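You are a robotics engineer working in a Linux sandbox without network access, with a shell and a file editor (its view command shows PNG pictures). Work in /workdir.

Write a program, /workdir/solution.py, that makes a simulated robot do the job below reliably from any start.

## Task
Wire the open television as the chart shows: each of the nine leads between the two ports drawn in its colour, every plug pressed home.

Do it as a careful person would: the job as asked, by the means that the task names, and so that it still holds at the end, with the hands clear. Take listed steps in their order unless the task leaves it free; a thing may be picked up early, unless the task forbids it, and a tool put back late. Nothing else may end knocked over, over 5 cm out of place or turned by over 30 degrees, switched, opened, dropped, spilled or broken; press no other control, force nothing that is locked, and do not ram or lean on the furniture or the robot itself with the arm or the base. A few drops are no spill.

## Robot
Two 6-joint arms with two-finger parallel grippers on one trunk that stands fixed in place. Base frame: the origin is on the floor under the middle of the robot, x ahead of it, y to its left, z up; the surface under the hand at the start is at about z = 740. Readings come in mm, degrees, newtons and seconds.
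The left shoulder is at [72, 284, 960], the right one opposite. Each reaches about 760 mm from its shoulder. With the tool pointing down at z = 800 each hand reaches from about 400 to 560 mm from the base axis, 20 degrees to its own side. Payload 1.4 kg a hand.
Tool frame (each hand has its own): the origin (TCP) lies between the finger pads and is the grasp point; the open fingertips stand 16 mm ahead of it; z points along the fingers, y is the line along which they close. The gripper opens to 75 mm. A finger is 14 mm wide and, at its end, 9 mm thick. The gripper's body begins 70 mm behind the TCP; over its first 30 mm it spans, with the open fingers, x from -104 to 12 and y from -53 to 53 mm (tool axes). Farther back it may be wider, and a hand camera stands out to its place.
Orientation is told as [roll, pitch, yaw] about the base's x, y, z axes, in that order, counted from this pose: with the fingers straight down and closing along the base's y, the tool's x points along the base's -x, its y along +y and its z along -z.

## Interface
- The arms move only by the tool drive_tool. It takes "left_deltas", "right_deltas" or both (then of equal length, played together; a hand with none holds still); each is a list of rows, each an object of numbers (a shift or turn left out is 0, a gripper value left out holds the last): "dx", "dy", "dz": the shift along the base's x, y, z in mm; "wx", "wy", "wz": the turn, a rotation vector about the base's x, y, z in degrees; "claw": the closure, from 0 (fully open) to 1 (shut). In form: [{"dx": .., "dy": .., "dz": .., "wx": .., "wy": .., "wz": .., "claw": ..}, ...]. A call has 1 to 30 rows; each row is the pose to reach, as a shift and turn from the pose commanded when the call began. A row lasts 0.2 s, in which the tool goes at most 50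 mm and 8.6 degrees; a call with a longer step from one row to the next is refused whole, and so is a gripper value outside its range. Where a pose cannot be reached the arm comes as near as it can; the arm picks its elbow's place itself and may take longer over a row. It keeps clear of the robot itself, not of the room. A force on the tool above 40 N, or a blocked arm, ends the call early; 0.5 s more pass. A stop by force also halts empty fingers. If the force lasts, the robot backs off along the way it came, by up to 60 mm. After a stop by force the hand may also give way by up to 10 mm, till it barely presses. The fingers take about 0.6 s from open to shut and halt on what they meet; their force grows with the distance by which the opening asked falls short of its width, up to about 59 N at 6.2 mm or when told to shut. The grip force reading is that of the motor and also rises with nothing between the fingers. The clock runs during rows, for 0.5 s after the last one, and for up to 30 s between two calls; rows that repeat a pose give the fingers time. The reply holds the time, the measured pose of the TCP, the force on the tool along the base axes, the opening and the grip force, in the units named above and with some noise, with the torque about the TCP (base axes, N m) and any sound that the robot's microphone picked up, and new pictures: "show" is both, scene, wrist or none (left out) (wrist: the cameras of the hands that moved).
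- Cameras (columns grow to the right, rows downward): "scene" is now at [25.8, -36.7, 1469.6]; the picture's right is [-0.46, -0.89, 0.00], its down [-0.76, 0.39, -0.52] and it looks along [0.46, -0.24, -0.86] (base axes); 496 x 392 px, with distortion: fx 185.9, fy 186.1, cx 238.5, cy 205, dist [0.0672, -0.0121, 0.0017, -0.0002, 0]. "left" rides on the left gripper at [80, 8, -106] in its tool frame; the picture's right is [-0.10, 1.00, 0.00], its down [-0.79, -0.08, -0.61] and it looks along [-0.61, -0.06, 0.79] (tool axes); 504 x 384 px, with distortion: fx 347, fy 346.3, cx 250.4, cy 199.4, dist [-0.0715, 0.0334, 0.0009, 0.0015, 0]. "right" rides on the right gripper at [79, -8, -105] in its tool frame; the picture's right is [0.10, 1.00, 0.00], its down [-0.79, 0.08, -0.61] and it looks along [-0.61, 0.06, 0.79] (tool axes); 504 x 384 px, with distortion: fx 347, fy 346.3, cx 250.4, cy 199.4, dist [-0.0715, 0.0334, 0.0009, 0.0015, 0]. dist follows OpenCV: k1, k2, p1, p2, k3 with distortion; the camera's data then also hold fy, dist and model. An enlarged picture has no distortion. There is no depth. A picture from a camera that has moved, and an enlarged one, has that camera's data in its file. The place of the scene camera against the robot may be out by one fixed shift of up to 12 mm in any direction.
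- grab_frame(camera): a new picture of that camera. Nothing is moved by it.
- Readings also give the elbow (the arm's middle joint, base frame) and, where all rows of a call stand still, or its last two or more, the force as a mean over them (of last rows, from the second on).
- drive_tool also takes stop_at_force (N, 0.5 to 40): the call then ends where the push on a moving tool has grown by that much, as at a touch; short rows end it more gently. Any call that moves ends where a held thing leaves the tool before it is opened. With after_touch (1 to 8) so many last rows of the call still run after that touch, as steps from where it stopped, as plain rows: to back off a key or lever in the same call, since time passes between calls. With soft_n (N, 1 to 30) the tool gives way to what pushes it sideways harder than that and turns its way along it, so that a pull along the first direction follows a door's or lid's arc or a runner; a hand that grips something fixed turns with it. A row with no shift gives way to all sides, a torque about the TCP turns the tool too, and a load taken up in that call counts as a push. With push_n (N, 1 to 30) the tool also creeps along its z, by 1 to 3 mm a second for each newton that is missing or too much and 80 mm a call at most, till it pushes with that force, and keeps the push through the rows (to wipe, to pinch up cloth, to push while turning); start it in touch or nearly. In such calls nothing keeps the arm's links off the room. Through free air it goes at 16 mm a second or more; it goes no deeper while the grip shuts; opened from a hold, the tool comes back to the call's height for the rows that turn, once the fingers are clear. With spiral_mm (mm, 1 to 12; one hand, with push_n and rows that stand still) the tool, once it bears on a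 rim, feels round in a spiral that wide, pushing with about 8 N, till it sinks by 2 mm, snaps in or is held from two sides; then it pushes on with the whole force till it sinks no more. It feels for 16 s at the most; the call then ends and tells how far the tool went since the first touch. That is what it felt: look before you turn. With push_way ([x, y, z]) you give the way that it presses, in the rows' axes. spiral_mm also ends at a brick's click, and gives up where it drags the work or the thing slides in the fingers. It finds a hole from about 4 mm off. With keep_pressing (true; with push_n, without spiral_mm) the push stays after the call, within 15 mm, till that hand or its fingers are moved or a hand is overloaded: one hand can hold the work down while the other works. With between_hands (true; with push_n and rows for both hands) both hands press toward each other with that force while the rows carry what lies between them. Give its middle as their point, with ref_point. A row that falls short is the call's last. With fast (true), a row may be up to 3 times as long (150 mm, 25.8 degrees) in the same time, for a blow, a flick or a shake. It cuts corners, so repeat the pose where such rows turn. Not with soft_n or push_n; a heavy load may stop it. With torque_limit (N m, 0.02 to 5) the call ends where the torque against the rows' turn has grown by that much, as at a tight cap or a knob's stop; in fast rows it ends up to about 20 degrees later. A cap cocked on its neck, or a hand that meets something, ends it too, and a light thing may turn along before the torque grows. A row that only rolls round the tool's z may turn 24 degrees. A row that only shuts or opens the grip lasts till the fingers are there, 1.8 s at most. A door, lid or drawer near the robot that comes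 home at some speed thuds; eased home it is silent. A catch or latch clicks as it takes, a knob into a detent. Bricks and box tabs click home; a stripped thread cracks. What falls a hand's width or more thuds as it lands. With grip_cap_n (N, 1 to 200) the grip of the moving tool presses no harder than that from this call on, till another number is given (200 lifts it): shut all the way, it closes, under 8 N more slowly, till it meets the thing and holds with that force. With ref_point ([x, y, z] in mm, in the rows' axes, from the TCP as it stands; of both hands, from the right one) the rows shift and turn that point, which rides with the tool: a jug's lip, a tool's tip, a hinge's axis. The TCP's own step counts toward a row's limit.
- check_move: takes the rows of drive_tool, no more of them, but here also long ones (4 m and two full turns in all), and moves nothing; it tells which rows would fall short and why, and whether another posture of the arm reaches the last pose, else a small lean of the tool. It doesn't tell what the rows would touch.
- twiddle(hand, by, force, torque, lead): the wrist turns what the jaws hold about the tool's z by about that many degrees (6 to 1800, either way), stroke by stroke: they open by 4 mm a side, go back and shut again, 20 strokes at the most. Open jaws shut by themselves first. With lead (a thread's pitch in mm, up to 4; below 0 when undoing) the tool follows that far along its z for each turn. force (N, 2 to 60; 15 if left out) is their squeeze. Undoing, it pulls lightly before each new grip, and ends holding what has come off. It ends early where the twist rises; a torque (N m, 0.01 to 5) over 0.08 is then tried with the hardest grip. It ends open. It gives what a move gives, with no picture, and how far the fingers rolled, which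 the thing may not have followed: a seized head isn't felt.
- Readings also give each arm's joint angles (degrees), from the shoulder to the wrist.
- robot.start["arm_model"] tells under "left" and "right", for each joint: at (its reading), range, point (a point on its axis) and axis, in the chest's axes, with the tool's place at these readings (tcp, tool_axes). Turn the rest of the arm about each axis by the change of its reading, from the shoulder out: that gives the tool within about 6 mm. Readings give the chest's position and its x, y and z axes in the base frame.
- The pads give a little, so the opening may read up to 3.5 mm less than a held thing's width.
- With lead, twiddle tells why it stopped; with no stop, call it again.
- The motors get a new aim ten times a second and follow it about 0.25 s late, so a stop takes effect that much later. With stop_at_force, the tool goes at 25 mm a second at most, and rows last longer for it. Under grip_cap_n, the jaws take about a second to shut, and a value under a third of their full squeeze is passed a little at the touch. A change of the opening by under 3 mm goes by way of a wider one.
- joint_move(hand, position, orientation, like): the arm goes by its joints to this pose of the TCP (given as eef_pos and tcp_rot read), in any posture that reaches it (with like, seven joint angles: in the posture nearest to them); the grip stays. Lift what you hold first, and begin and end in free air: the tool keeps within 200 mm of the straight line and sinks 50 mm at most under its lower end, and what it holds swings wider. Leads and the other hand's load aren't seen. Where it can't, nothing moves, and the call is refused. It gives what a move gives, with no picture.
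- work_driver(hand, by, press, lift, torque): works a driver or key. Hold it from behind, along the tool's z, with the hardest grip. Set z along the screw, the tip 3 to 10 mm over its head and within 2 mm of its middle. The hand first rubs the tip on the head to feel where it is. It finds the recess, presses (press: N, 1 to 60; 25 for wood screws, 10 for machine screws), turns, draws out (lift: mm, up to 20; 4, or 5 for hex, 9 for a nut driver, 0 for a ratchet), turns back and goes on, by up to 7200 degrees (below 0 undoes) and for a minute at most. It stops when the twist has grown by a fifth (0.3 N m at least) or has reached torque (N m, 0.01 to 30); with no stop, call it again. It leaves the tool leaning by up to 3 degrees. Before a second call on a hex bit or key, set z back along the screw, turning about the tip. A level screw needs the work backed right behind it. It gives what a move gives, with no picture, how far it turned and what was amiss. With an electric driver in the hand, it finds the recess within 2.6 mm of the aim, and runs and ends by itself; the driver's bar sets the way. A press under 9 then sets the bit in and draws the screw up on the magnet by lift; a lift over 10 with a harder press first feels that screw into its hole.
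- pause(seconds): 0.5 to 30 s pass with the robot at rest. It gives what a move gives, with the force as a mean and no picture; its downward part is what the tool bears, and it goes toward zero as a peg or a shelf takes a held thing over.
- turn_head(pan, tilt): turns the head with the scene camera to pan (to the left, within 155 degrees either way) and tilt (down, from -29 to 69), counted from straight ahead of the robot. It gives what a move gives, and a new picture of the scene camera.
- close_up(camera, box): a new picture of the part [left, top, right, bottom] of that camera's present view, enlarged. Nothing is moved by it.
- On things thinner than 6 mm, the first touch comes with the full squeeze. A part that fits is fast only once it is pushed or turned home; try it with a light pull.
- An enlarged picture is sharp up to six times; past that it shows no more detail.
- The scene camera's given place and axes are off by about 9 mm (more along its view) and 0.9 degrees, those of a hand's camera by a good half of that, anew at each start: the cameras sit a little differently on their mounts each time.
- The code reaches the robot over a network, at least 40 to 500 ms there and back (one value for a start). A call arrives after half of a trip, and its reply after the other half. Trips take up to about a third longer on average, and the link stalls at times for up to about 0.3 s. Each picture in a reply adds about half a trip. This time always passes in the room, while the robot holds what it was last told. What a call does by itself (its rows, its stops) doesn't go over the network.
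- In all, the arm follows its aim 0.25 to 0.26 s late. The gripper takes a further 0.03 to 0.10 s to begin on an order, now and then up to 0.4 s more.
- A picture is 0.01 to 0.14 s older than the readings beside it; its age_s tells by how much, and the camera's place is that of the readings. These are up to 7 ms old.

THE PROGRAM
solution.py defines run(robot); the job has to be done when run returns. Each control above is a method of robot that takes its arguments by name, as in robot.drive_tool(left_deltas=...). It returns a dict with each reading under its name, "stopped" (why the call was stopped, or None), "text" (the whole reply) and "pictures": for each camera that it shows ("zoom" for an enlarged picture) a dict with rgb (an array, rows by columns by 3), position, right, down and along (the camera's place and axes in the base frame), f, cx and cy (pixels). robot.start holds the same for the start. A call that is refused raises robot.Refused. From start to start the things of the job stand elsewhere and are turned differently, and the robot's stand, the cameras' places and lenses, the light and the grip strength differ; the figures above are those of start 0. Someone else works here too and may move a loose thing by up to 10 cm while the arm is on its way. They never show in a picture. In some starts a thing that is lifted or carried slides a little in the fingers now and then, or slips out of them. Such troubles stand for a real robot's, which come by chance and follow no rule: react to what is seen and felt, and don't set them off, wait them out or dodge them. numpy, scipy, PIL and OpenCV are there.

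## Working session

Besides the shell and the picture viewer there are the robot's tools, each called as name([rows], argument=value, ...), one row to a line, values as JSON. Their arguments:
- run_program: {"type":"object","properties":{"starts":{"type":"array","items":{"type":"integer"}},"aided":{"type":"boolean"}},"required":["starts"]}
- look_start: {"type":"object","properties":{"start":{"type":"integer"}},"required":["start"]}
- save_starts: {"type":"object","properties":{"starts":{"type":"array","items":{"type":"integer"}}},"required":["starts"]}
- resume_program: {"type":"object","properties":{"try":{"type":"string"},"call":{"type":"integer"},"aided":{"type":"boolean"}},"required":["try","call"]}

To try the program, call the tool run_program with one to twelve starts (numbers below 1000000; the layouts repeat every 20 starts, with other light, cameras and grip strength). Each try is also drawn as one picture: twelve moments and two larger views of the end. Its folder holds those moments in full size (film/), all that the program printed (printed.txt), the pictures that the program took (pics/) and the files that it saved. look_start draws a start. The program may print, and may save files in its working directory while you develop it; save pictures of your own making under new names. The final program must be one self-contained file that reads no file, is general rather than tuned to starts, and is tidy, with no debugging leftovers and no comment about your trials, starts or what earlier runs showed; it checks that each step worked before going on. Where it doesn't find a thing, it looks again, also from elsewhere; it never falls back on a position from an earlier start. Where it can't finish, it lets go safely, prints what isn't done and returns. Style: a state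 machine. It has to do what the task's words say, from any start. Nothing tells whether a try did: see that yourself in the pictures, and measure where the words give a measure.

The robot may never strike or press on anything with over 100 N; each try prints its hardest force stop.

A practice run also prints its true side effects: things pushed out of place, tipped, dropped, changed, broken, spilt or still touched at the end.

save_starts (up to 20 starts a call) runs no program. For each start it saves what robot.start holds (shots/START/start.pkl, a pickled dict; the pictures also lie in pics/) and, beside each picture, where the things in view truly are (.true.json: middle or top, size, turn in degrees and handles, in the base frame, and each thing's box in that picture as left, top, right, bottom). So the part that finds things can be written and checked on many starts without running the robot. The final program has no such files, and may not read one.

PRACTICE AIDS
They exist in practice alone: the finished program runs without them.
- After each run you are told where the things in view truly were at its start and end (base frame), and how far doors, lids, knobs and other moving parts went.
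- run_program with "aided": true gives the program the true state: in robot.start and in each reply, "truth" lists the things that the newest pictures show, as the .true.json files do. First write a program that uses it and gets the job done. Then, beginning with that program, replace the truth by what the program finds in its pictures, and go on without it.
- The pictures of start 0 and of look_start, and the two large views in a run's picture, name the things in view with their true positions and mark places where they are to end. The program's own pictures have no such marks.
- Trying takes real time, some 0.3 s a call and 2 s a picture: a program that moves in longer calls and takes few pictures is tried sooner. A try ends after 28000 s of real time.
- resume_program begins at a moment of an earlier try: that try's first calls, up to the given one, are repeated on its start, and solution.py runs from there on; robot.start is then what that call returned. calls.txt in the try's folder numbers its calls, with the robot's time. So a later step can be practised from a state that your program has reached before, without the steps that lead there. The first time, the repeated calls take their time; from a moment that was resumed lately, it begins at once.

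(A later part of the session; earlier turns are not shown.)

```bash
cd /workdir/dev; cat p6_work.py
```

```text
# ---------------------------------------------------------------- handling plugs
# The right hand holds a plug by its tongue, across the fingers; the left holds it by its body, along them.

PAD = np.array([0.0, 0.0, 12.5])  # where between the fingers a plug is held
GRIP_POINT = np.array([0.0, 0.0, -18.0])  # where on a plug the left hand holds it
BY_TONGUE = pose([1, 0, 9], ry(-90))
REAR = np.array([0.0, 0.0, -PLUG_LENGTH])
TIP_CORNERS = lattice([-7.3, 7.3], [0], [FINGERTIP])
SPOTS = np.array([(76, -72, CHASSIS[4]), (78, -28, BOARD_Z)])  # free places on the set, where a plug is stood on its tip
LIFT = [(205, 60), (175, 120), (120, 185), (70, 235), (60, 275)]  # distance and height of the cable's held end
ARCH = [(53, 197, 15), (75, 182, 15), (112, 150, 18), (138, 95, 30)]  # the same, and the cable's rise there
TAUT = (155, 60)  # the same, while its other end is plugged in
APPROACH = [(50, 24, 5), (22, 5, 2), (8, 3, 1), (0, 3, 1)]  # at what distance a plug is looked for, how wide and how deep
AIMS = [(0, 0), (0, 0), (1.3, 0), (-1.3, 0), (0, 0.9), (0, -0.9)]  # how far beside a slot's middle each try aims
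ON_RIM = -0.9  # the height at which a tip reads that is lightly pressed on a socket's rim
PRESS = 14.0
LIKED_ANGLE = 18
CARRY_HEIGHT = 90.0
FAR_SIDE = 310.0  # the hands keep on this side of the chart
DRAG_SAG = 14.0  # so far below the tray the fingers aim to slide it


def held_at(angle, grip=PAD):
    """A plug's pose in the left hand. At an angle of 0 it points along the fingers; above 0, toward the camera's side."""
    return pose(grip, ry(angle)) @ pose(-GRIP_POINT)


def angle_of(held):
    return np.degrees(np.arctan2(held[0, 2], held[2, 2]))


def upright(held, socket, height):
    """The tool's pose that holds the plug straight down with its tip so high over a socket."""
    return pose(mouth(socket) + height * UP, DOWN) @ inv(held)


def round_plug(plug, reach):
    return apply(plug, lattice([0], [-reach - 13, reach + 13], [-PLUG_LENGTH - reach, reach]))


def ray_to(pic, plug):
    """The direction in which the picture's camera sees a plug, in the plug's axes."""
    return unit(BODY - apply(inv(plug), pic.eye))


def land(arm, goal, point, tolerance):
    """Lowers the tool to a pose, anew if the joints' friction has led a point of it aside by more than the tolerance."""
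    for again in (True, True, False):
        arm.shake_to(goal, 4)
        miss = (apply(arm.tool(), point) - apply(goal, point)) * [1, 1, 0]
        log("   land", apply(arm.tool(), point) - apply(goal, point))
        if not again or (abs(miss[:2]) < tolerance).all():
            return
        arm.aim = pose(0.4 * miss @ arm.rig.base[:3, :3]) @ arm.aim
        arm.move(lifted(goal, 4))


def tongue_grasp(arm, plug):
    """The tool's pose for taking a lying plug by its tongue, with the fingertips on the floor."""
    def leant(lean):
        T = plug_pose(apply(plug, [0, 0, 0.3]), heading(plug[:3, 2]), lean) @ pose(-PAD)
        return lifted(T, plug[2, 3] - PLUG_THICKNESS / 2 - apply(T, TIP_CORNERS)[:, 2].min())

    return max(map(leant, range(0, -30, -5)), key=lambda T: min(arm.room(T), arm.room(lifted(T, 50)), 2))


def pick_up(arm, lead, plug):
    """Takes a lying plug by its tongue. Gives the pose in which it lay."""
    grasp = tongue_grasp(arm, plug)
    arm.move(arm.eased(lifted(grasp, 130)), lifted(grasp, 55), opening=60)
    for reach, levels, swing, height in ((36, (-8, 0, 8), 18, 18), (6, (0,), 6, 9), (3, (0,), 6, None)):
        pic = arm.look(round_plug(plug, reach))
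        shifts = lattice(span(reach, 1.5), span(reach, 1.5), levels)
        plug, share = fit_plug([pic], lead, turned(plug, BODY, rolls=span(swing, 6)), shifts, leeway((10, 10, 10), (3, 3, 3)))
        dbg_keep(arm, pic, "lying", lead, plug, share)
        if share < 0.4:
            raise Setback("its plug isn't where it was seen")
        plug = plug_pose(plug[:3, 3], heading(plug[:3, 2]), -90)
        grasp = tongue_grasp(arm, plug)
        if height:
            arm.settle(lifted(grasp, height), 1.2, 2, opening=lead.width + 5)
    land(arm, lifted(grasp, -2), PAD, 1.0)
    if abs(arm.grip(0) - (lead.width - 4.2)) > 1.5:
        raise Setback("the fingers missed its tongue")
    held = inv(arm.tool()) @ plug
    log("picked", held[:3, 3], angle_of(held))
    arm.held = pose([held[0, 3], 0, 12.0], ry(angle_of(held)))
    return plug


def trailing(arm, other, yaw, distance, height, rise=0, swing=0):
    """The tool's pose that holds its plug this far and high from a point, with the cable rising toward that point."""
    return plug_pose(other + rz(yaw) @ [distance, 0, height], yaw + swing, rise - 90) @ pose(-REAR) @ inv(arm.held)


def way_up(arm, plug, other):
    """The tool's poses that lift a lead by a plug without dragging it, till its plug at the other point hangs free."""
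    length = apply(plug, REAR) - other
    way = [trailing(arm, other, heading(length), min(distance, norm(length)), height) for distance, height in LIFT]
    return [arm.eased(T) for T in (lifted(arm.tool(), 20), *way)]


def spot_for(lead):
    """Where a lead's plug is stood: a white one doesn't show well on the bare chassis."""
    return SPOTS[int(lead.colour == "white")]


def over_spot(arm, spot, distance, height, rise):
    return max((trailing(arm, spot, yaw, distance, height, rise) for yaw in range(-90, -40, 5)), key=lambda T: min(arm.room(T), 2))


def stand_plug(arm, lead):
    """Lowers the hanging plug onto its spot and bends the cable aside in an arch, so that it stands on its tip."""
    spot = spot_for(lead)
    arm.move(arm.eased(over_spot(arm, spot, 53, 260, 15)), pace=25)
    arm.sight_set()
    measure_held(arm, lead, [view_held(arm)], 2, span(40, 8), 1.0)
    arm.settle(over_spot(arm, spot, 53, 225, 15), 2, 2)
    arm.move(*[over_spot(arm, spot, *step) for step in ARCH], pace=10)


def fit_loose(pic, lead, plug, reach, depth, floor=None):
    """Fits a plug that may be turned any way, within a reach and a depth of the pose given, or with its tip on a floor."""
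    sways = (span(10, 10), span(30, 10), span(30, 15)) if reach > 10 else ([0], span(10, 10), span(12, 12))
    shifts = lattice(span(reach, reach / 13), span(reach, reach / 13), span(2 * depth, 10) if floor is None else [0])
    spread = leeway((6, 6, 6), (4, 5, 6), ray_to(pic, plug), depth if floor is None else 1.0)
    if floor is None:
        return fit_plug([pic], lead, turned(plug, BODY, *sways), shifts @ pic.T[:3, :3].T, spread, (4, 4, 6))
    found, share = fit_plug([pic], lead, turned(plug, np.zeros(3), *sways), shifts, spread, (4, 4, 6))
    ray = found[:3, 3] - pic.eye
    return pose(ray * (floor + 0.3 - found[2, 3]) / ray[2]) @ found, share


def fit_fixed(pic, lead, plug, reach, depth):
    """Fits a plug that is held turned in a known way, within a reach and a depth of the pose given."""
    shifts = lattice(span(reach, reach / 13), span(reach, reach / 13), span(2 * depth, 10)) @ pic.T[:3, :3].T
    return fit_plug([pic], lead, [plug], shifts, leeway((6, 6, 6), (0.5, 0.5, 0.5), ray_to(pic, plug), depth, 4))


def close_in(arm, lead, plug, hold, stages, fit):
    """Goes through stages of the approach that ends with a plug at the pose `hold` in the tool. Gives its pose as seen.

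    One near look that doesn't agree with those before is passed over.
    """
    doubted = False
    for distance, reach, depth in stages:
        goal = backed(plug @ inv(hold), distance)
        if arm.room(goal) < -5:
            raise Setback("its plug is out of reach")
        arm.settle(goal, 1.5 if distance else 1.0, 2, 20 if distance else 5, opening=lead.width + 22)
        pic = arm.look(round_plug(plug, reach))
        found, share = fit(pic, lead, plug, reach, depth)
        dbg_keep(arm, pic, "close", lead, found, share, plug)
        if share > 0.4 if reach > 10 else share > 0.35 and norm(apply(found, BODY) - apply(plug, BODY)) < 2 * reach:
            plug = found
        elif reach > 10 or doubted:
            raise Setback("its plug isn't where it should be")
        else:
            doubted = True
    return plug


def standing_tilt(angle):
    """The tilt at which a standing plug leaves both hands room, if the left one is to hold it at this angle."""
    return min(-15, angle - 17)


def right_plug(left, right, lead, plug, angle, fit):
    """Looks at the standing plug and rights it by its cable, till the left hand can take it. Gives its pose."""
    for again in (True, True, False):
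        plug = close_in(left, lead, plug, held_at(angle), APPROACH[:1], fit)
        wrong = np.degrees(np.arctan2(plug[1, 2], -plug[2, 2])) - standing_tilt(angle)
        log("   wrong", wrong)
        if not again or abs(wrong) < 11:
            return plug
        pull = np.clip(-wrong / 0.85, -25, 25)
        right.move(pose(pull * unit((right.plug() - plug)[:3, 3] * [1, 1, 0])) @ right.tool(), pace=8)
        plug = nudge(np.array([0, 0, 0, 0.85 * pull, 0, 0]), plug[:3, 3]) @ plug


def take_body(arm, lead, plug, angle, stages, fit):
    plug = close_in(arm, lead, plug, held_at(angle), stages, fit)
    held = inv(arm.tool()) @ plug
    if abs(arm.grip(0) - (lead.width - 1.4)) > 1.2:
        raise Setback("the fingers missed its plug")
    arm.held = held_at(angle_of(held), apply(held, GRIP_POINT) * [1, 0, 1])


def take_tongue(arm, lead, plug):
    plug = close_in(arm, lead, plug, BY_TONGUE, APPROACH, fit_fixed)
    held = inv(arm.tool()) @ plug
    if abs(arm.grip(0) - (lead.width - 3.2)) > 2.5:
        raise Setback("the fingers missed its tongue")
    arm.held = centred(held)


def centred(held):
    """A held plug's pose without what the fingers don't allow: a shift along their y, and turns about their x and z."""
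    return pose(held[:3, 3] * [1, 0, 1], ry(angle_of(held)))


def view_held(arm):
    """An enlarged picture of the held plug, in the tool frame."""
    pic = arm.look(round_plug(arm.plug(), 8))
    pic.T = arm.mount
    return pic


def measure_held(arm, lead, pics, slide, angles, depth, play=3.0):
    """Fits the held plug to pictures in the tool frame; it may have slid and turned by so much. Gives how well it fits."""
    ray, guess = ray_to(pics[0], arm.held), centred(arm.held)
    across = guess[:3, :3] @ unit(np.cross(ray, [0, 1, 0]))
    shifts = np.array([a * across + [0, b, 0] for a in span(slide, 0.25) for b in span(1.5, 0.5)])
    spread = leeway((2, 1, 2), (0.7, play, 0.7), ray, depth)
    held, share = fit_plug(pics, lead, turned(guess, apply(inv(guess), PAD), tilts=angles), shifts, spread)
    dbg_keep(arm, pics[-1], "held", lead, held, share, arm.held)
    if share > 0.35:
        arm.held = held
    return share


def check_hold(arm, lead, pics):
    """Measures the held plug anew: near where it was, and farther off if it doesn't fit there."""
    if measure_held(arm, lead, pics, 3, span(4, 4), 0.7) < 0.55:
        measure_held(arm, lead, pics, 7, span(28, 4), 1.0)


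def sight_line(arm):
    """The direction in which the hand's camera sees the held plug's tip, in the plug's axes."""
    return -unit(apply(inv(arm.held), arm.mount[:3, 3]))


def sight_mouth(arm, lead, socket):
    """Corrects the readings and the held plug's pose by an enlarged picture of the plug over its slot."""
    pic = arm.look(np.vstack([mouth(socket) + lattice([-7, 7], [-13, 13], [0]), round_plug(arm.plug(), 3)]))
    in_hand = copy.deepcopy(pic)
    in_hand.T = arm.mount
    measure_held(arm, lead, [in_hand], 2.5, [0], 0.0, 0.3)
    for part in plug_parts(lead.width):
        pic.hide(apply(arm.plug(), part), 5)
    edges, ray = slot_edges(SOCKETS[[socket]], 0.5), unit(mouth(socket) - pic.eye)
    shifts = lattice(span(5, 0.25), span(5, 0.25), [0]) @ pic.T[:3, :3].T
    shifts -= np.outer(shifts @ ray, ray)
    start = pose(shifts[score_shifts(pic, np.eye(4), edges, shifts, 6, 1.0).argmax()])
    T, share = fit_edges([pic], edges, start, leeway((3, 3, 3), (0, 0, 0), ray), (8, 5, 4), mouth(socket), floor=0.1)
    dbg_keep(arm, pic, "slot", lead, T, share, arm.plug(), socket)
    if share > 0.45:
        arm.correct(inv(T))
    return share > 0.45


def room_at(arm, held, socket):
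    """How well an arm that holds a plug like this can work at a socket."""
    seated = upright(held, socket, -TONGUE)
    return min(map(arm.room, [upright(held, socket, 18), seated, arm.pressing(seated, held[:3, 3], PRESS)]))


def best_angle(arm, socket, liked):
    """The angle to hold a plug at for a socket, with some play to both sides."""
    def worth(angle):
        return min(3, *(room_at(arm, held_at(angle + play), socket) for play in (-5, 5))) - abs(angle - liked) / 15

    return max(range(-15, 46, 3), key=worth)


def press(arm, forces, resting):
    """Presses the held plug straight down from the pose in which it rests."""
    arm.move(*[arm.pressing(lifted(resting, -min(force / 2, TONGUE)), arm.held[:3, 3], force) for force in forces])
    log("   press", forces[-1], arm.plug()[2, 3], arm.rig.sounds["snap"])


def hover(arm, lead, socket):
    """Holds the plug as low over its slot as leaves that in view, and corrects the readings there."""
    ray = sight_line(arm)
    height = np.clip(4.5 * ray[2] / abs(ray[0]), 4.5, 11)
    arm.settle(upright(arm.held, socket, height), 0.8, 2)
    if not sight_mouth(arm, lead, socket):
        arm.settle(upright(arm.held, socket, height + 5), 2, 1)
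        arm.sight_set(near=True)
        sight_mouth(arm, lead, socket)
        arm.settle(upright(arm.held, socket, height), 0.8, 2)


def plug_in(arm, lead, socket):
    """Brings the held plug from over a socket home into it, which a snap tells.

    The camera judges the plug's distance only roughly. Where a light touch finds its tip at the wrong height,
    the plug is farther or nearer than it seemed, and so beside the slot.
    """
    sounds, misses = arm.rig.sounds, 0
    for _ in range(len(AIMS) + 3):
        if misses == len(AIMS) or room_at(arm, arm.held, socket) < -3 or angle_of(arm.held) < -24:
            break
        snaps = sounds["snap"]
        hover(arm, lead, socket)
        land(arm, pose([*AIMS[misses], 0]) @ upright(arm.held, socket, -0.8), arm.held[:3, 3], (0.9, 0.6))
        resting = arm.corrected(arm.aim)
        press(arm, [1, 2, 3, 3], resting)
        touched = arm.plug()[2, 3]
        if -3.6 < touched < 0.3:
            press(arm, [5, 7, 9, 11, PRESS, PRESS, PRESS], resting)
            if sounds["snap"] == snaps and arm.plug()[2, 3] < touched - 3.5:
                press(arm, [17, 20, 20, 20], resting)
            if sounds["snap"] == snaps:
                press(arm, [8, 3, 2], resting)
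        if sounds["snap"] > snaps:
            return
        log("   MISS touched", touched, "now", arm.plug()[:3, 3] - mouth(socket))
        dbg_look(arm, "miss", lead, socket)
        ray, risen = sight_line(arm), lifted(arm.tool(), 11)
        arm.held = arm.held @ pose(np.clip((touched - ON_RIM) / ray[2], -9, 6) * ray)
        misses += abs(touched - ON_RIM) < 1.2
        arm.move(risen, pace=10)
        check_hold(arm, lead, [view_held(arm)])
    raise Setback("its plug didn't go in")


def place_near(arm, lead, anchor):
    """A level place by the lead's free socket, no farther from an anchor, where the arm can stand its plug and take it."""
    socket = mouth(lead.free)
    places = socket + lattice(span(48, 4), span(48, 4), [0])
    places[:, 2] = top_of(FLOORS, places, 7)
    free = (places[:, 2] == top_of(FLOORS, places, -7)) & (places[:, 2] > TRAY_Z) & (top_of(PARTS, places, 14) == TRAY_Z)
    free &= norm((places - anchor)[:, :2]) < max(norm((socket - anchor)[:2]), 135)
    holds = [arm.held, held_at(best_angle(arm, lead.free, LIKED_ANGLE))]

    def worth(place):
        return min(4, *(arm.room(pose(place, DOWN) @ inv(held)) for held in holds)) - norm(place - socket) / 15

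    return max(places[free], key=worth, default=socket)


def withdraw(arm, rise):
    """Opens the fingers a little, draws them back and lifts them."""
    arm.grip(min(arm.get("grip_width") + 17, OPENING))
    arm.held, clear = None, backed(arm.tool(), 25)
    arm.move(clear, arm.eased(lifted(clear, rise)), pace=20)


def let_go(arm):
    """Takes the load off a seated plug and lets go of it."""
    arm.wiggle([blend(arm.corrected(arm.aim), lifted(arm.tool(), -1), k) for k in (0.4, 0.7, 1, 1, 1)])
    withdraw(arm, 100)


def beside(left, right, T, bearing):
    """The right tool's pose that keeps the cable taut from the left one's plug at the pose T.

    bearing: the heading from that plug, the cable's rise at the right hand, and its swing to the side.
    """
    return trailing(right, apply(T @ left.held, REAR) * [1, 1, 0], bearing[0], *TAUT, *bearing[1:])


def best_bearing(left, right, T, liked):
    """The bearing near the liked one at which the right hand has room beside the left one at the pose T."""
    choices = lattice(range(-115, -30, 15), range(0, 41, 10), range(-30, 31, 15))
    costs, best = abs(choices - liked) @ [0.03, 0.06, 0.04], (-np.inf, None)
    for cost, bearing in sorted(zip(costs, choices), key=lambda item: item[0]):
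        if 4 - cost < best[0]:
            break
        tool = beside(left, right, T, bearing)
        room = min(4, right.room(tool), (apart(left.as_read(T), right.as_read(tool)) - 45) / 3, (FAR_SIDE - apply(tool, PALM)[:, 0].max()) / 5)
        if room - cost > best[0]:
            best = room - cost, bearing
    log("bearing", best[1], best[0])
    return best[1]


def ways_to(left, right, socket):
    """Both tools' poses that carry a lead over the others, till the left hand's plug is over a socket."""
    start = lifted(left.tool(), CARRY_HEIGHT - left.plug()[2, 3])
    way = [left.eased(blend(start, upright(left.held, socket, CARRY_HEIGHT), k)) for k in np.linspace(0, 1, 4)]
    first = np.array([heading(right.plug()[:3, 2]), 20, 0])
    last = best_bearing(left, right, upright(left.held, socket, 0), np.array([-70, 20, 0]))
    bearings = [best_bearing(left, right, T, liked) for T, liked in zip(way, np.linspace(first, last, 4))] + [last]
    way.append(upright(left.held, socket, 25))
    return {left: way, right: [beside(left, right, T, bearing) for T, bearing in zip(way, bearings)]}


def meeting(left, right, anchor, holds, attempt):
    """The pose at which the hands pass a plug, within a cable's reach of a point; another one at each attempt.

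    holds: the plug's pose in the left and in the right hand.
    """
    liked = np.array([-60 + 15 * (0, -1, 1)[attempt % 3], -25, 0, 0, 100 + 20 * (attempt % 2), 95])
    choices = lattice(range(-90, 0, 15), range(-55, -10, 10), range(-30, 31, 15), range(-45, 46, 15), [100, 120, 140], [95, 120])
    choices = choices[norm(choices[:, 4:]) < 172]
    costs, best = abs(choices - liked) @ [0.025, 0.05, 0.1, 0.06, 0.03, 0.03], (-np.inf, None)
    for cost, (yaw, tilt, roll, twist, distance, height) in sorted(zip(costs, choices), key=lambda item: item[0]):
        if 7 - cost < best[0]:
            break
        plug = pose(anchor + rz(yaw) @ [distance, 0, height], rz(yaw) @ rx(roll) @ ry(tilt) @ rz(twist) @ DOWN)
        tools = [plug @ inv(hold) for hold in holds]
        room = min(7, right.room(tools[1]), (min(map(lowest, tools)) - 5) / 3)
        if room - cost > best[0]:
            room = min(room, left.room(tools[0]), left.room(backed(tools[0], 50)), right.room(backed(tools[1], 50)) + 3)
            if room - cost > best[0]:
                best = room - cost, plug
                dbg_note((yaw, tilt, roll, twist, distance, height, room))
    log("meeting", dbg_note())
    return best[1]


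def cable_offset(arm, lead, place):
    """How far to the left of a place, and along its x axis, the hand's camera sees a lead's cable lie."""
    across = span(60, 1)
    profile = Map(arm.look(), level_grid(place, span(30, 1), across)).like(lead.colour).mean(0)
    log("cable", across[profile.argmax()], profile.max())
    if profile.max() < 0.25:
        raise Setback("the hand doesn't see the leads on the tray")
    return across[profile.argmax()]


def drag(arm, place, distance):
    """Sets the shut fingers down on the tray at a place and slides it along that place's x axis."""
    arm.settle(place @ pose((FINGERTIP + 15) * UP, DOWN), 2, 1, opening=0)
    for _ in range(6):
        sag = (arm.read() - arm.aim)[2, 3]
        if abs(sag - DRAG_SAG) < 1.5:
            break
        arm.shake_to(lifted(arm.corrected(arm.aim), sag - DRAG_SAG - (8 if sag < 2.5 else 0)), 5)
    way = np.sign(distance) * place[:3, 0]
    goal = arm.tool()[:3, 3] + (abs(distance) + 4) * way
    for step in range(10):
        missing = (goal - arm.tool()[:3, 3]) @ way
        log("   drag", missing, (arm.read() - arm.aim)[:3, 3], arm.get("force"))
        if missing < 2 or norm((arm.read() - arm.aim)[:3, 3]) > 80:
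            break
        arm.move(pose((np.clip(missing, 7, 20) if step else 35) * way) @ arm.corrected(arm.aim), pace=5)
    arm.move(pose(arm.tool()[:3, 3] - DRAG_SAG * UP, place[:3, :3] @ DOWN), pace=8)
    arm.move(lifted(arm.tool(), 15), arm.eased(lifted(arm.tool(), 130)), pace=20)
```

```bash
cd /workdir/dev; cat p7_job.py
```

```text
# ---------------------------------------------------------------- the job

VIEWS = [(0, 60), (-20, 52), (20, 52)]  # the head's pan and tilt
TRAY = np.array([(-130, -600, TRAY_Z), (340, -90, TRAY_Z)])  # corners between which the tray may stand
ON_SET = np.array([(-90, -280, TRAY_Z), (300, 240, TRAY_Z)])
BENCH = np.array([(-160, -680, TRAY_Z), (400, 340, TRAY_Z)])
TRAY_PULL = 46.0
SHADE_BIAS = 1.5  # so much farther a plug seems in the other hand's shade
PATIENCE = 3  # so many setbacks with one lead, and the others come first
GIVE_UP = 6


class Job:
    """The state machine. Each state is a method that gives the next one; a setback leads to `recover`."""

    def __init__(self, robot):
        self.rig = Rig(robot)
        self.left, self.right = self.rig.left, self.rig.right
        self.leads, self.lead = [], None
        self.setbacks, self.failed = 0, None  # of the states that concern no single lead
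        self.pops = 0  # so many of the pops heard are known to be of a certain plug
        self.tray, self.drawn, self.lay = TRAY, 0.0, {}
        self.chart = self.on_tray = self.plugs = self.way_up = None

    def run(self):
        state = self.survey
        while state is not None:
            log("STATE", state.__name__, self.lead and self.lead.colour, self.rig.reply["clock"])
            try:
                state = state()
            except Setback as setback:
                log("SETBACK", state.__name__, setback)
                dbg_over(self.rig)
                state = self.after(state, setback)
        self.report()

    def after(self, state, setback):
        """Counts a setback, and gives the state to go on with."""
        owner = self.lead or self
        owner.setbacks += 1
        if state != self.recover:
            self.failed = state
        if owner.setbacks > GIVE_UP + 2:
            print(f"Stopping: {setback}.")
            return None
        return self.recover

    def report(self):
        for lead in self.leads:
            if len(lead.seated) < 2:
                print(f"Not done: the {lead.colour} lead has {len(lead.seated)} of its 2 plugs in.")
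        if not self.leads:
            print("Not done: no lead is wired.")
        elif all(len(lead.seated) == 2 for lead in self.leads):
            print("All leads are wired.")

    # ------------------------------------------------------------ looking

    def views(self):
        """Parks the arms, turns the head to one view after another, and yields at each from which the set is found."""
        self.right.park()
        self.left.park()
        for pan, tilt in VIEWS:
            self.rig.turn_head(pan, tilt)
            T, share = find_set(self.rig.camera)
            log("set", pan, show(T), share)
            if share > 0.4:
                self.rig.base = inv(T)
                yield

    def seek(self, leads, corners):
        """Yields for each of these leads that lies between two corners both ends' scores and poses."""
        pic = self.rig.look(lattice(*zip(*corners)))
        pic.hide(self.chart)
        if corners[1, 1] < 0:
            pic.hide(SET_CORNERS)
        bench = map_bench(pic, *corners)
        for lead in leads:
            score, ends = find_lead(pic, bench, lead)
            log("found", lead.colour, round(score, 2), [np.r_[own, plug[:3, 3], heading(plug[:3, 2])] for own, plug in ends])
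            if score > 1.15:
                yield lead, ends

    def far_plugs(self):
        """The places of the far plugs of the leads that lie on the tray, each with its x axis along the lead."""
        for _ in self.views():
            for corners in (self.tray, TRAY):
                places = {}
                for lead, ends in self.seek(self.leads, corners):
                    near, far = sorted((apply(plug, BODY) for _, plug in ends), key=lambda body: body[0])
                    places[lead] = pose([*far[:2], TRAY_Z], rz(heading(far - near)))
                if len(places) > len(self.leads) / 2:
                    return places
        raise Setback("the leads aren't to be seen")

    def aim_right_hand(self):
        """Corrects the right hand's readings by a look at the set."""
        arm = self.right
        arm.move(arm.eased(pose([100, -150, 200], DOWN)), arm.eased(pose([80, -70, 150], DOWN)), opening=70)
        if not arm.sight_set():
            arm.move(arm.eased(pose([110, -10, 190], DOWN)))
            arm.sight_set()

    # ------------------------------------------------------------ before and after the wiring

    def survey(self):
        """Finds the set and reads the chart."""
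        if not self.setbacks:
            self.left.move(pose([300, 250, 1000], DOWN))
        for _ in self.views():
            chart = find_chart(self.rig.look())
            self.chart = apply(chart, SET_CORNERS * 1.2)
            pairs = read_chart(self.rig.look(self.chart), chart)
            if pairs:
                self.leads = [Lead(colour, sockets) for colour, sockets in pairs.items()]
                self.leads.sort(key=lambda lead: -mouth(lead.sockets[0]) @ [0.7, 1, 0])
                dbg_choose(self)
                return self.draw_tray
        raise Setback("the set or its chart isn't to be seen")

    def draw_tray(self):
        """Draws the tray nearer, so that the hand that takes the leads keeps clear of what stands behind it."""
        arm, plugs = self.right, self.far_plugs()
        self.lay = self.lay or plugs
        ends = np.array([plug[:3, 3] for plug in plugs.values()])
        self.tray = np.array([ends.min(0) - [300, 60, 0], np.minimum(ends.max(0) + [50, 60, 0], TRAY[1])])
        self.drawn = np.median([(inv(plugs[lead]) @ self.lay[lead])[0, 3] for lead in plugs if lead in self.lay])
        log("drawn", self.drawn)
        dbg_tray(self)
        if self.drawn > TRAY_PULL - 10 or self.setbacks > PATIENCE:
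            return self.choose
        self.setbacks += self.on_tray is not None
        middle = ends.mean(0)
        lead = min((lead for lead in plugs if lead.colour != "white"), key=lambda lead: norm(plugs[lead][:3, 3] - middle))
        pitch = min(norm((plugs[other] - plugs[lead])[:3, 3]) for other in plugs if other is not lead)
        place = plugs[lead] @ pose([-55, 0, 0])
        self.aim_right_hand()
        arm.move(*[arm.eased(place @ pose(height * UP, DOWN)) for height in (150, 75)])
        aside = cable_offset(arm, lead, place) + np.sign(apply(inv(place), middle)[1]) * pitch / 2
        drag(arm, place @ pose([0, aside, 0]), self.drawn - TRAY_PULL)
        self.on_tray = place @ pose([self.drawn - TRAY_PULL, aside, 0])
        return self.draw_tray

    def return_tray(self):
        """Slides the tray back."""
        arm = self.right
        if self.drawn > 20 and self.on_tray is not None and all(len(lead.seated) == 2 or dbg_skip(lead) for lead in self.leads):
            self.aim_right_hand()
            arm.move(arm.eased(self.on_tray @ pose(150 * UP, DOWN)))
            distance, self.drawn = self.drawn - 8, 0.0
            drag(arm, self.on_tray, distance)
        arm.park()
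        dbg_over(self.rig)

    # ------------------------------------------------------------ one lead

    def choose(self):
        """Checks which plugs stand in their ports, and takes on the next lead."""
        for _ in self.views():
            pic = self.rig.look(SET_CORNERS)
            pic.T = inv(locate_set(pic, np.eye(4), 0, leeway((5, 5, 4), (1, 1, 2)))[0]) @ pic.T
            dbg_stands(self, pic)
            seen = [(stands_in(pic, lead, socket), lead, socket) for lead in self.leads for socket in lead.seated]
            for rank, (share, lead, socket) in enumerate(sorted(seen, key=lambda item: item[0])):
                if share < (0.85 if rank < self.rig.sounds["pop"] - self.pops else 0.2):
                    log("SETBACK", "out", lead.colour, socket, share)
                    lead.seated.remove(socket)
                    lead.loose = lifted(seated_plug(socket), 8)
            self.pops = self.rig.sounds["pop"]
            break
        waiting = [lead for lead in self.leads if len(lead.seated) < 2 and lead.setbacks < GIVE_UP]
        self.lead = min(waiting, key=lambda lead: lead.setbacks // PATIENCE, default=None)
        if self.lead is None:
            return self.return_tray
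        if not self.lead.seated:
            return self.find
        return self.unplug if self.lead.loose is None or self.failed == self.retake and self.lead.setbacks > 2 else self.retake

    def find(self):
        """Finds the lead, and the plug of it that the right hand reaches best."""
        arm = self.right
        for _ in self.views():
            for corners in (self.tray, TRAY, ON_SET, BENCH):
                for _, ends in self.seek([self.lead], corners):
                    ends.sort(key=lambda end: (end[0] < 0.6, -arm.room(tongue_grasp(arm, end[1]))))
                    if ends[0][0] >= 0.6:
                        self.plugs = [plug for _, plug in ends]
                        return self.pick
        raise Setback("it isn't to be seen")

    def pick(self):
        """The right hand takes one plug by its tongue and lifts the lead."""
        arm, (plug, other) = self.right, self.plugs
        self.aim_right_hand()
        chord = apply(plug, BODY) - apply(other, BODY)
        if norm(chord) > CABLE + 5:
            plug = plug_pose(apply(plug, BODY), heading(chord), -90) @ pose(-BODY)
        plug = pick_up(arm, self.lead, plug)
        self.way_up = [arm.tool(), *way_up(arm, plug, apply(plug, BODY) - chord + BODY[2] * unit(chord))]
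        arm.move(*self.way_up[1:], pace=25)
        return self.stand

    def stand(self):
        stand_plug(self.right, self.lead)
        dbg_truth(self.rig, self.lead, "standing")
        return self.take

    def come_over(self, goal):
        """Brings the open left hand from high above to 55 mm behind a pose, and corrects it by looks at the set."""
        arm = self.left
        aside = [30, np.clip(60 - goal[1, 3], 0, 110), 130]
        arm.move(arm.eased(pose([40, 200, 200], DOWN)), arm.eased(pose(aside) @ goal), opening=50)
        seen = arm.sight_set()
        arm.move(arm.eased(lifted(backed(goal, 55), 50)), arm.eased(backed(goal, 55)), pace=25)
        if not arm.sight_set(near=seen) and not seen:
            raise Setback("the left hand doesn't see the set")

    def take(self):
        """The left hand takes the standing plug by its body."""
        left, lead, spot = self.left, self.lead, spot_for(self.lead)
        angle, fit = best_angle(left, lead.free, LIKED_ANGLE), partial(fit_loose, floor=spot[2])
        plug = plug_pose(spot - [10, -3, 0], -90, standing_tilt(angle) + 3)
        log("angle", angle)
        self.come_over(plug @ inv(held_at(angle)))
        take_body(left, lead, right_plug(left, self.right, lead, plug, angle, fit), angle, APPROACH[1:], fit)
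        return self.carry

    def carry(self):
        """Both hands draw back from under the wired leads, and carry this one over them to its first port."""
        left, right, lead = self.left, self.right, self.lead
        views = [view_held(left)]
        for way in ([0, 0, 15], [-20, -60, 10]):
            self.rig.move({arm: [arm.eased(pose(way) @ arm.tool())] for arm in (left, right)}, 15)
        check_hold(left, lead, [*views, view_held(left)])
        self.rig.move(ways_to(left, right, lead.free), 20)
        return self.insert

    def insert(self):
        """The left hand presses its plug home and lets go."""
        arm, lead, socket = self.left, self.lead, self.lead.free
        if room_at(arm, arm.held, socket) < -3:
            raise Setback("its plug sits badly in the hand")
        views = [view_held(arm)]
        for height in (17, 10):
            arm.settle(upright(arm.held, socket, height), 2, 1)
            arm.sight_set(near=height < 15)
        check_hold(arm, lead, [*views, view_held(arm)])
        plug_in(arm, lead, socket)
        lead.seated.append(socket)
        lead.loose = None
        log("SEATED", lead.colour, socket)
        let_go(arm)
        return self.hand_over if self.right.holds() else self.choose

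    def hand_over(self):
        """The left hand takes hold of the plug that the right hand has kept."""
        left, right, lead = self.left, self.right, self.lead
        hold = held_at(best_angle(left, lead.free, LIKED_ANGLE + 3))
        measure_held(right, lead, [view_held(right)], 2, span(24, 8), 1.0)
        plug = meeting(left, right, mouth(lead.seated[0]), (hold, right.held), lead.setbacks)
        left.move(left.eased(lifted(backed(plug @ inv(hold), 100), 20)), opening=60)
        right.move(plug @ inv(right.held), pace=15)
        right.settle(plug @ inv(right.held), 3, 1)
        right.sight_set()
        take_body(left, lead, right.plug(), angle_of(hold), APPROACH, fit_fixed)
        left.held = left.held @ pose(-SHADE_BIAS * sight_line(left))
        check_hold(left, lead, [view_held(left)])
        return self.carry_on

    def carry_on(self):
        """The right hand lets go, and the left one carries the plug to the lead's second port."""
        left, right = self.left, self.right
        right.grip(40)
        right.held = None
        right.move(backed(right.tool(), 30), right.eased(lifted(backed(right.tool(), 90), 30)), pace=15)
        right.park()
        end = upright(left.held, self.lead.free, 25)
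        left.move(*[left.eased(T) for T in (blend(left.tool(), lifted(end, 45), 0.5), lifted(end, 45), end)], pace=20)
        return self.insert

    # ------------------------------------------------------------ after a setback

    def recover(self):
        """Draws back each hand that holds nothing, and goes on from what is still held."""
        left, right, lead = self.left, self.right, self.lead
        for arm in (left, right):
            if not arm.holds():
                arm.held = None
                if apply(self.rig.base, arm.get("eef_pos"))[2] < 150:
                    withdraw(arm, 120)
                arm.aim = arm.read()
        if lead is None:
            return self.failed
        if lead.setbacks >= GIVE_UP:
            return self.give_up
        if left.holds() and right.holds() != bool(lead.seated):
            return self.failed if self.failed in (self.carry, self.carry_on) else self.regrip
        return self.resume if right.holds() else self.give if left.holds() else self.choose

    def regrip(self):
        """The left hand stands its plug beside the port, where the cable keeps it upright, and takes it anew."""
        arm, lead = self.left, self.lead
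        place = place_near(arm, lead, mouth(lead.seated[0]) if lead.seated else self.right.plug()[:3, 3])
        log("place", place)
        arm.move(arm.eased(lifted(arm.tool(), max(20 - arm.plug()[2, 3], 0))), pace=10)
        arm.settle(arm.eased(pose([*place[:2], 15], DOWN) @ inv(arm.held)), 2, 1)
        arm.sight_set()
        check_hold(arm, lead, [view_held(arm)])
        arm.shake_to(arm.eased(pose(place, DOWN) @ inv(arm.held)), 5)
        press(arm, [1, 2, 2], arm.corrected(arm.aim))
        lead.loose, arm.held = lifted(arm.plug(), place[2] - arm.plug()[2, 3]), None
        arm.grip(lead.width + 22)
        angle = best_angle(arm, lead.free, LIKED_ANGLE)
        take_body(arm, lead, lead.loose, angle, [(22, 12, 2), *APPROACH[2:]], partial(fit_loose, floor=place[2]))
        return self.raise_plug

    def retake(self):
        """The left hand takes a plug that has come out, and that its cable keeps near the port."""
        arm, lead = self.left, self.lead
        angle = best_angle(arm, lead.free, LIKED_ANGLE)
        self.come_over(lead.loose @ inv(held_at(angle)))
        take_body(arm, lead, lead.loose, angle, APPROACH, fit_loose)
        return self.raise_plug

    def raise_plug(self):
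        arm, pops = self.left, self.rig.sounds["pop"]
        arm.move(arm.eased(lifted(arm.tool(), 22 - arm.plug()[2, 3])), pace=8)
        self.pops += self.rig.sounds["pop"] - pops
        check_hold(arm, self.lead, [view_held(arm)])
        return self.insert

    def resume(self):
        """Goes on with the lead in the right hand alone."""
        left, right = self.left, self.right
        if left.holds():
            withdraw(left, 100)
        if self.lead.seated:
            return self.hand_over
        left.park()
        right.move(right.eased(lifted(right.tool(), 290 - right.tool()[2, 3])), pace=20)
        return self.stand

    def unplug(self):
        """Pulls out the one seated plug of a lead whose other plug can't be taken, to begin anew."""
        arm, lead = self.left, self.lead
        socket = lead.seated[0]
        angle = best_angle(arm, socket, LIKED_ANGLE)
        self.come_over(upright(held_at(angle), socket, -TONGUE))
        take_body(arm, lead, seated_plug(socket), angle, APPROACH, fit_fixed)
        lead.seated.clear()
        self.pops += 1
        arm.move(lifted(arm.tool(), 40), pace=4)
        return self.give

    def give(self):
        """Passes the left hand's plug to the right hand."""
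        left, right, lead = self.left, self.right, self.lead
        left.move(left.eased(lifted(left.tool(), 230 - left.plug()[2, 3])), pace=10)
        check_hold(left, lead, [view_held(left)])
        plug = meeting(left, right, np.array([60, 40, 130]), (left.held, BY_TONGUE), lead.setbacks)
        left.settle(plug @ inv(left.held), 2, 1)
        right.move(right.eased(pose([100, -260, 220], DOWN)), right.eased(backed(plug @ inv(BY_TONGUE), 90)), opening=60)
        right.sight_set()
        take_tongue(right, lead, left.plug())
        return self.resume

    def give_up(self):
        """Lays the lead down, where it lay if it can, and lets go of it."""
        left, right, lead = self.left, self.right, self.lead
        if left.holds():
            withdraw(left, 120)
        if right.holds():
            if not lead.seated and self.way_up:
                right.move(right.eased(lifted(right.tool(), 290 - right.tool()[2, 3])), *self.way_up[::-1], pace=20)
            withdraw(right, 120)
        return self.choose


def run(robot):
    Job(robot).run()
```

```bash
cd /workdir/dev; cat sm.py; cat lg.sh; python sm.py 053
```

```text
import glob,re,sys,collections
T=collections.defaultdict(list)
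for d in sorted(glob.glob(f'/workdir/runs/{sys.argv[1]}_start*')):
    s=d.split('start')[-1];o=[];last=None;n=0;col=None
    for l in open(d+'/log.txt'):
        m=re.match(r'  #(\d+)',l)
        if m: n=int(m[1])
        if l.startswith('STATE'):
            _,st,col,t=l.split();t=float(t)
            if last: T[last[0]].append(t-last[1])
            last=st,t
        if l.startswith('drawn'): o.append('d'+l.split()[1].split('.')[0])
        if l.startswith('SEATED'): o.append(col[:3]+l.split()[2])
        if 'MISS' in l: o.append('m')
        if l.startswith('SETBACK'):
            w=l.split();o.append(f"[{col[:3]} {w[1]} #{n} {' '.join(w[2:]).replace('its plug ','').replace('the fingers ','')[:26]}]")
    print(s,' '.join(o))
print({k:(len(v),round(sorted(v)[len(v)//2]),round(sum(v))) for k,v in T.items()})
#!/bin/bash
# lg.sh run pattern maxchars starts...
r=$1;p=$2;m=$3;shift 3
for s in "$@"; do echo "== $s"; grep -E "$p" /workdir/runs/${r}_start$s/log.txt | sed 's/array//g;s/np.float64//g;s/np.True_/T/g;s/moved None //;s/true None//' | sed -E 's/([0-9]\.[0-9]{2})[0-9]+/\1/g; s/\[ +/[/g; s/ +\]/]/g' | tr -s ' ' | cut -c1-${W:-130} | tr '\n' ';' | cut -c1-$m; echo; done
0 d0 d16 d28 d38 [blu insert #101 TEST regrip] [blu regrip #112 isn't where it should be] m blu13 [blu insert #197 TEST regrip] [blu regrip #213 isn't where it should be] m pur12 pur15 [ora take #351 the left hand doesn't see ] [ora take #365 the left hand doesn't see ] [ora take #379 the left hand doesn't see ] [ora take #393 the left hand doesn't see ] [ora take #407 the left hand doesn't see ] [ora take #421 the left hand doesn't see ] [blu retake #447 isn't where it should be]
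11 d0 d40 red2 [red insert #111 TEST regrip] [red regrip #129 missed its plug] [red retake #145 isn't where it should be] yel1 yel5 [yel out #259 yellow 5 0.0] [yel retake #267 isn't where it should be] [yel retake #279 isn't where it should be] [yel retake #291 isn't where it should be] m gre0 gre4
12 d0 d29 d43 red2 [red insert #130 TEST regrip] [red regrip #147 missed its plug] [red retake #163 isn't where it should be] [yel insert #212 sits badly in the hand] [yel regrip #228 missed its plug] [yel take #250 is out of reach] [yel take #266 isn't where it should be] [yel take #283 isn't where it should be] [yel take #300 isn't where it should be] [gre take #349 is out of reach] m gre0 m m m m
13 d0 d32 d41 bro3 [bro insert #128 TEST regrip] [bro regrip #139 isn't where it should be] [bro retake #152 isn't where it should be] m whi10 whi9 [whi out #268 white 9 0.57] [whi retake #282 a move was stopped (stoppe] [whi retake #302 a move was stopped (stoppe] [whi recover #305 a pose was out of reach] [whi recover #308 a pose was out of reach] [whi recover #311 a pose was out of reach] [whi recover #314 a pose was out of reach] [whi recover #317 a pose was out of reach] [whi recover #320 a pose was out of reach] [whi recover #323 a pose was out of reach]
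14 d0 d35 d43 m bro3 [bro insert #142 TEST regrip] bro7 whi10 [whi insert #259 sits badly in the hand] [whi regrip #274 missed its plug] [whi retake #295 missed its plug] [whi recover #298 a pose was out of reach] [whi recover #301 a pose was out of reach] [whi recover #304 a pose was out of reach] [whi recover #307 a pose was out of reach] [whi recover #310 a pose was out of reach] [whi recover #313 a pose was out of reach]
17 d0 d34 d44 blu13 [blu insert #132 TEST regrip] [blu regrip #145 is out of reach] [blu retake #158 is out of reach] pur12 pur15 ora8 ora11 [blu take #421 isn't where it should be]
2 d0 d34 d46 m red2 [red insert #139 TEST regrip] [red regrip #150 isn't where it should be] [red retake #172 missed its plug] yel1 yel5 gre0 gre4 [red give #416 missed its tongue] [red give #431 isn't where it should be] [red give #449 missed its tongue]
3 d0 d36 [pin insert #78 TEST regrip] [pin regrip #90 isn't where it should be] [pin take #107 isn't where it should be] [pin take #124 isn't where it should be] [pin take #141 isn't where it should be] [pin take #158 isn't where it should be] yel1 yel5 [yel out #271 yellow 5 0.0] [yel retake #283 isn't where it should be] [yel retake #296 isn't where it should be] [yel retake #309 isn't where it should be] gre0 m gre4
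4 d0 d23 d41 blu13 [blu insert #134 TEST regrip] [blu regrip #147 is out of reach] [blu retake #160 is out of reach] pur12 pur15 [pur out #276 purple 15 0.44] [pur retake #284 isn't where it should be] [pur retake #297 isn't where it should be] [pur retake #310 isn't where it should be] ora8 ora11 [blu give #452 missed its tongue]
5 d0 d30 d39 [blu insert #91 TEST regrip] [blu regrip #111 missed its plug] blu13 [blu insert #185 TEST regrip] [blu regrip #196 is out of reach] m pur12 [pur insert #295 sits badly in the hand] [pur regrip #305 isn't where it should be] [pur retake #324 isn't where it should be] m ora8
7 d0 d25 d52 [bro insert #97 TEST regrip] [bro regrip #115 isn't where it should be] [bro take #140 is out of reach] [bro take #167 isn't where it should be] [bro take #192 is out of reach] [bro take #221 is out of reach] whi10 m whi9 red2 red6
9 d0 d23 d49 [whi pick #52 isn't where it was seen] [whi pick #64 isn't where it was seen] [whi pick #76 isn't where it was seen] [ora take #110 the left hand doesn't see ] [ora take #124 the left hand doesn't see ] [ora take #138 the left hand doesn't see ] [ora take #152 the left hand doesn't see ] [ora take #166 the left hand doesn't see ] [ora take #180 the left hand doesn't see ] [gre take #221 the left hand doesn't see ] [gre take #235 the left hand doesn't see ] [gre take #249 the left hand doesn't see ] [gre take #263 the left hand doesn't see ] [gre take #277 the left hand doesn't see ] [gre take #291 the left hand doesn't see ] [whi pick #308 isn't where it was seen] [whi pick #320 isn't where it was seen] [whi pick #332 isn't where it was seen]
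{'survey': (12, 10, 121), 'draw_tray': (35, 48, 1268), 'choose': (67, 7, 601), 'find': (39, 2, 94), 'pick': (39, 36, 1300), 'stand': (66, 12, 775), 'take': (64, 31, 1743), 'carry': (32, 10, 313), 'insert': (58, 31, 1564), 'recover': (101, 4, 453), 'regrip': (16, 29, 418), 'resume': (34, 9, 295), 'hand_over': (26, 28, 728), 'carry_on': (26, 12, 326), 'give_up': (8, 14, 87), 'retake': (20, 16, 469), 'unplug': (5, 30, 150), 'raise_plug': (1, 2, 2), 'give': (7, 34, 238)}
```

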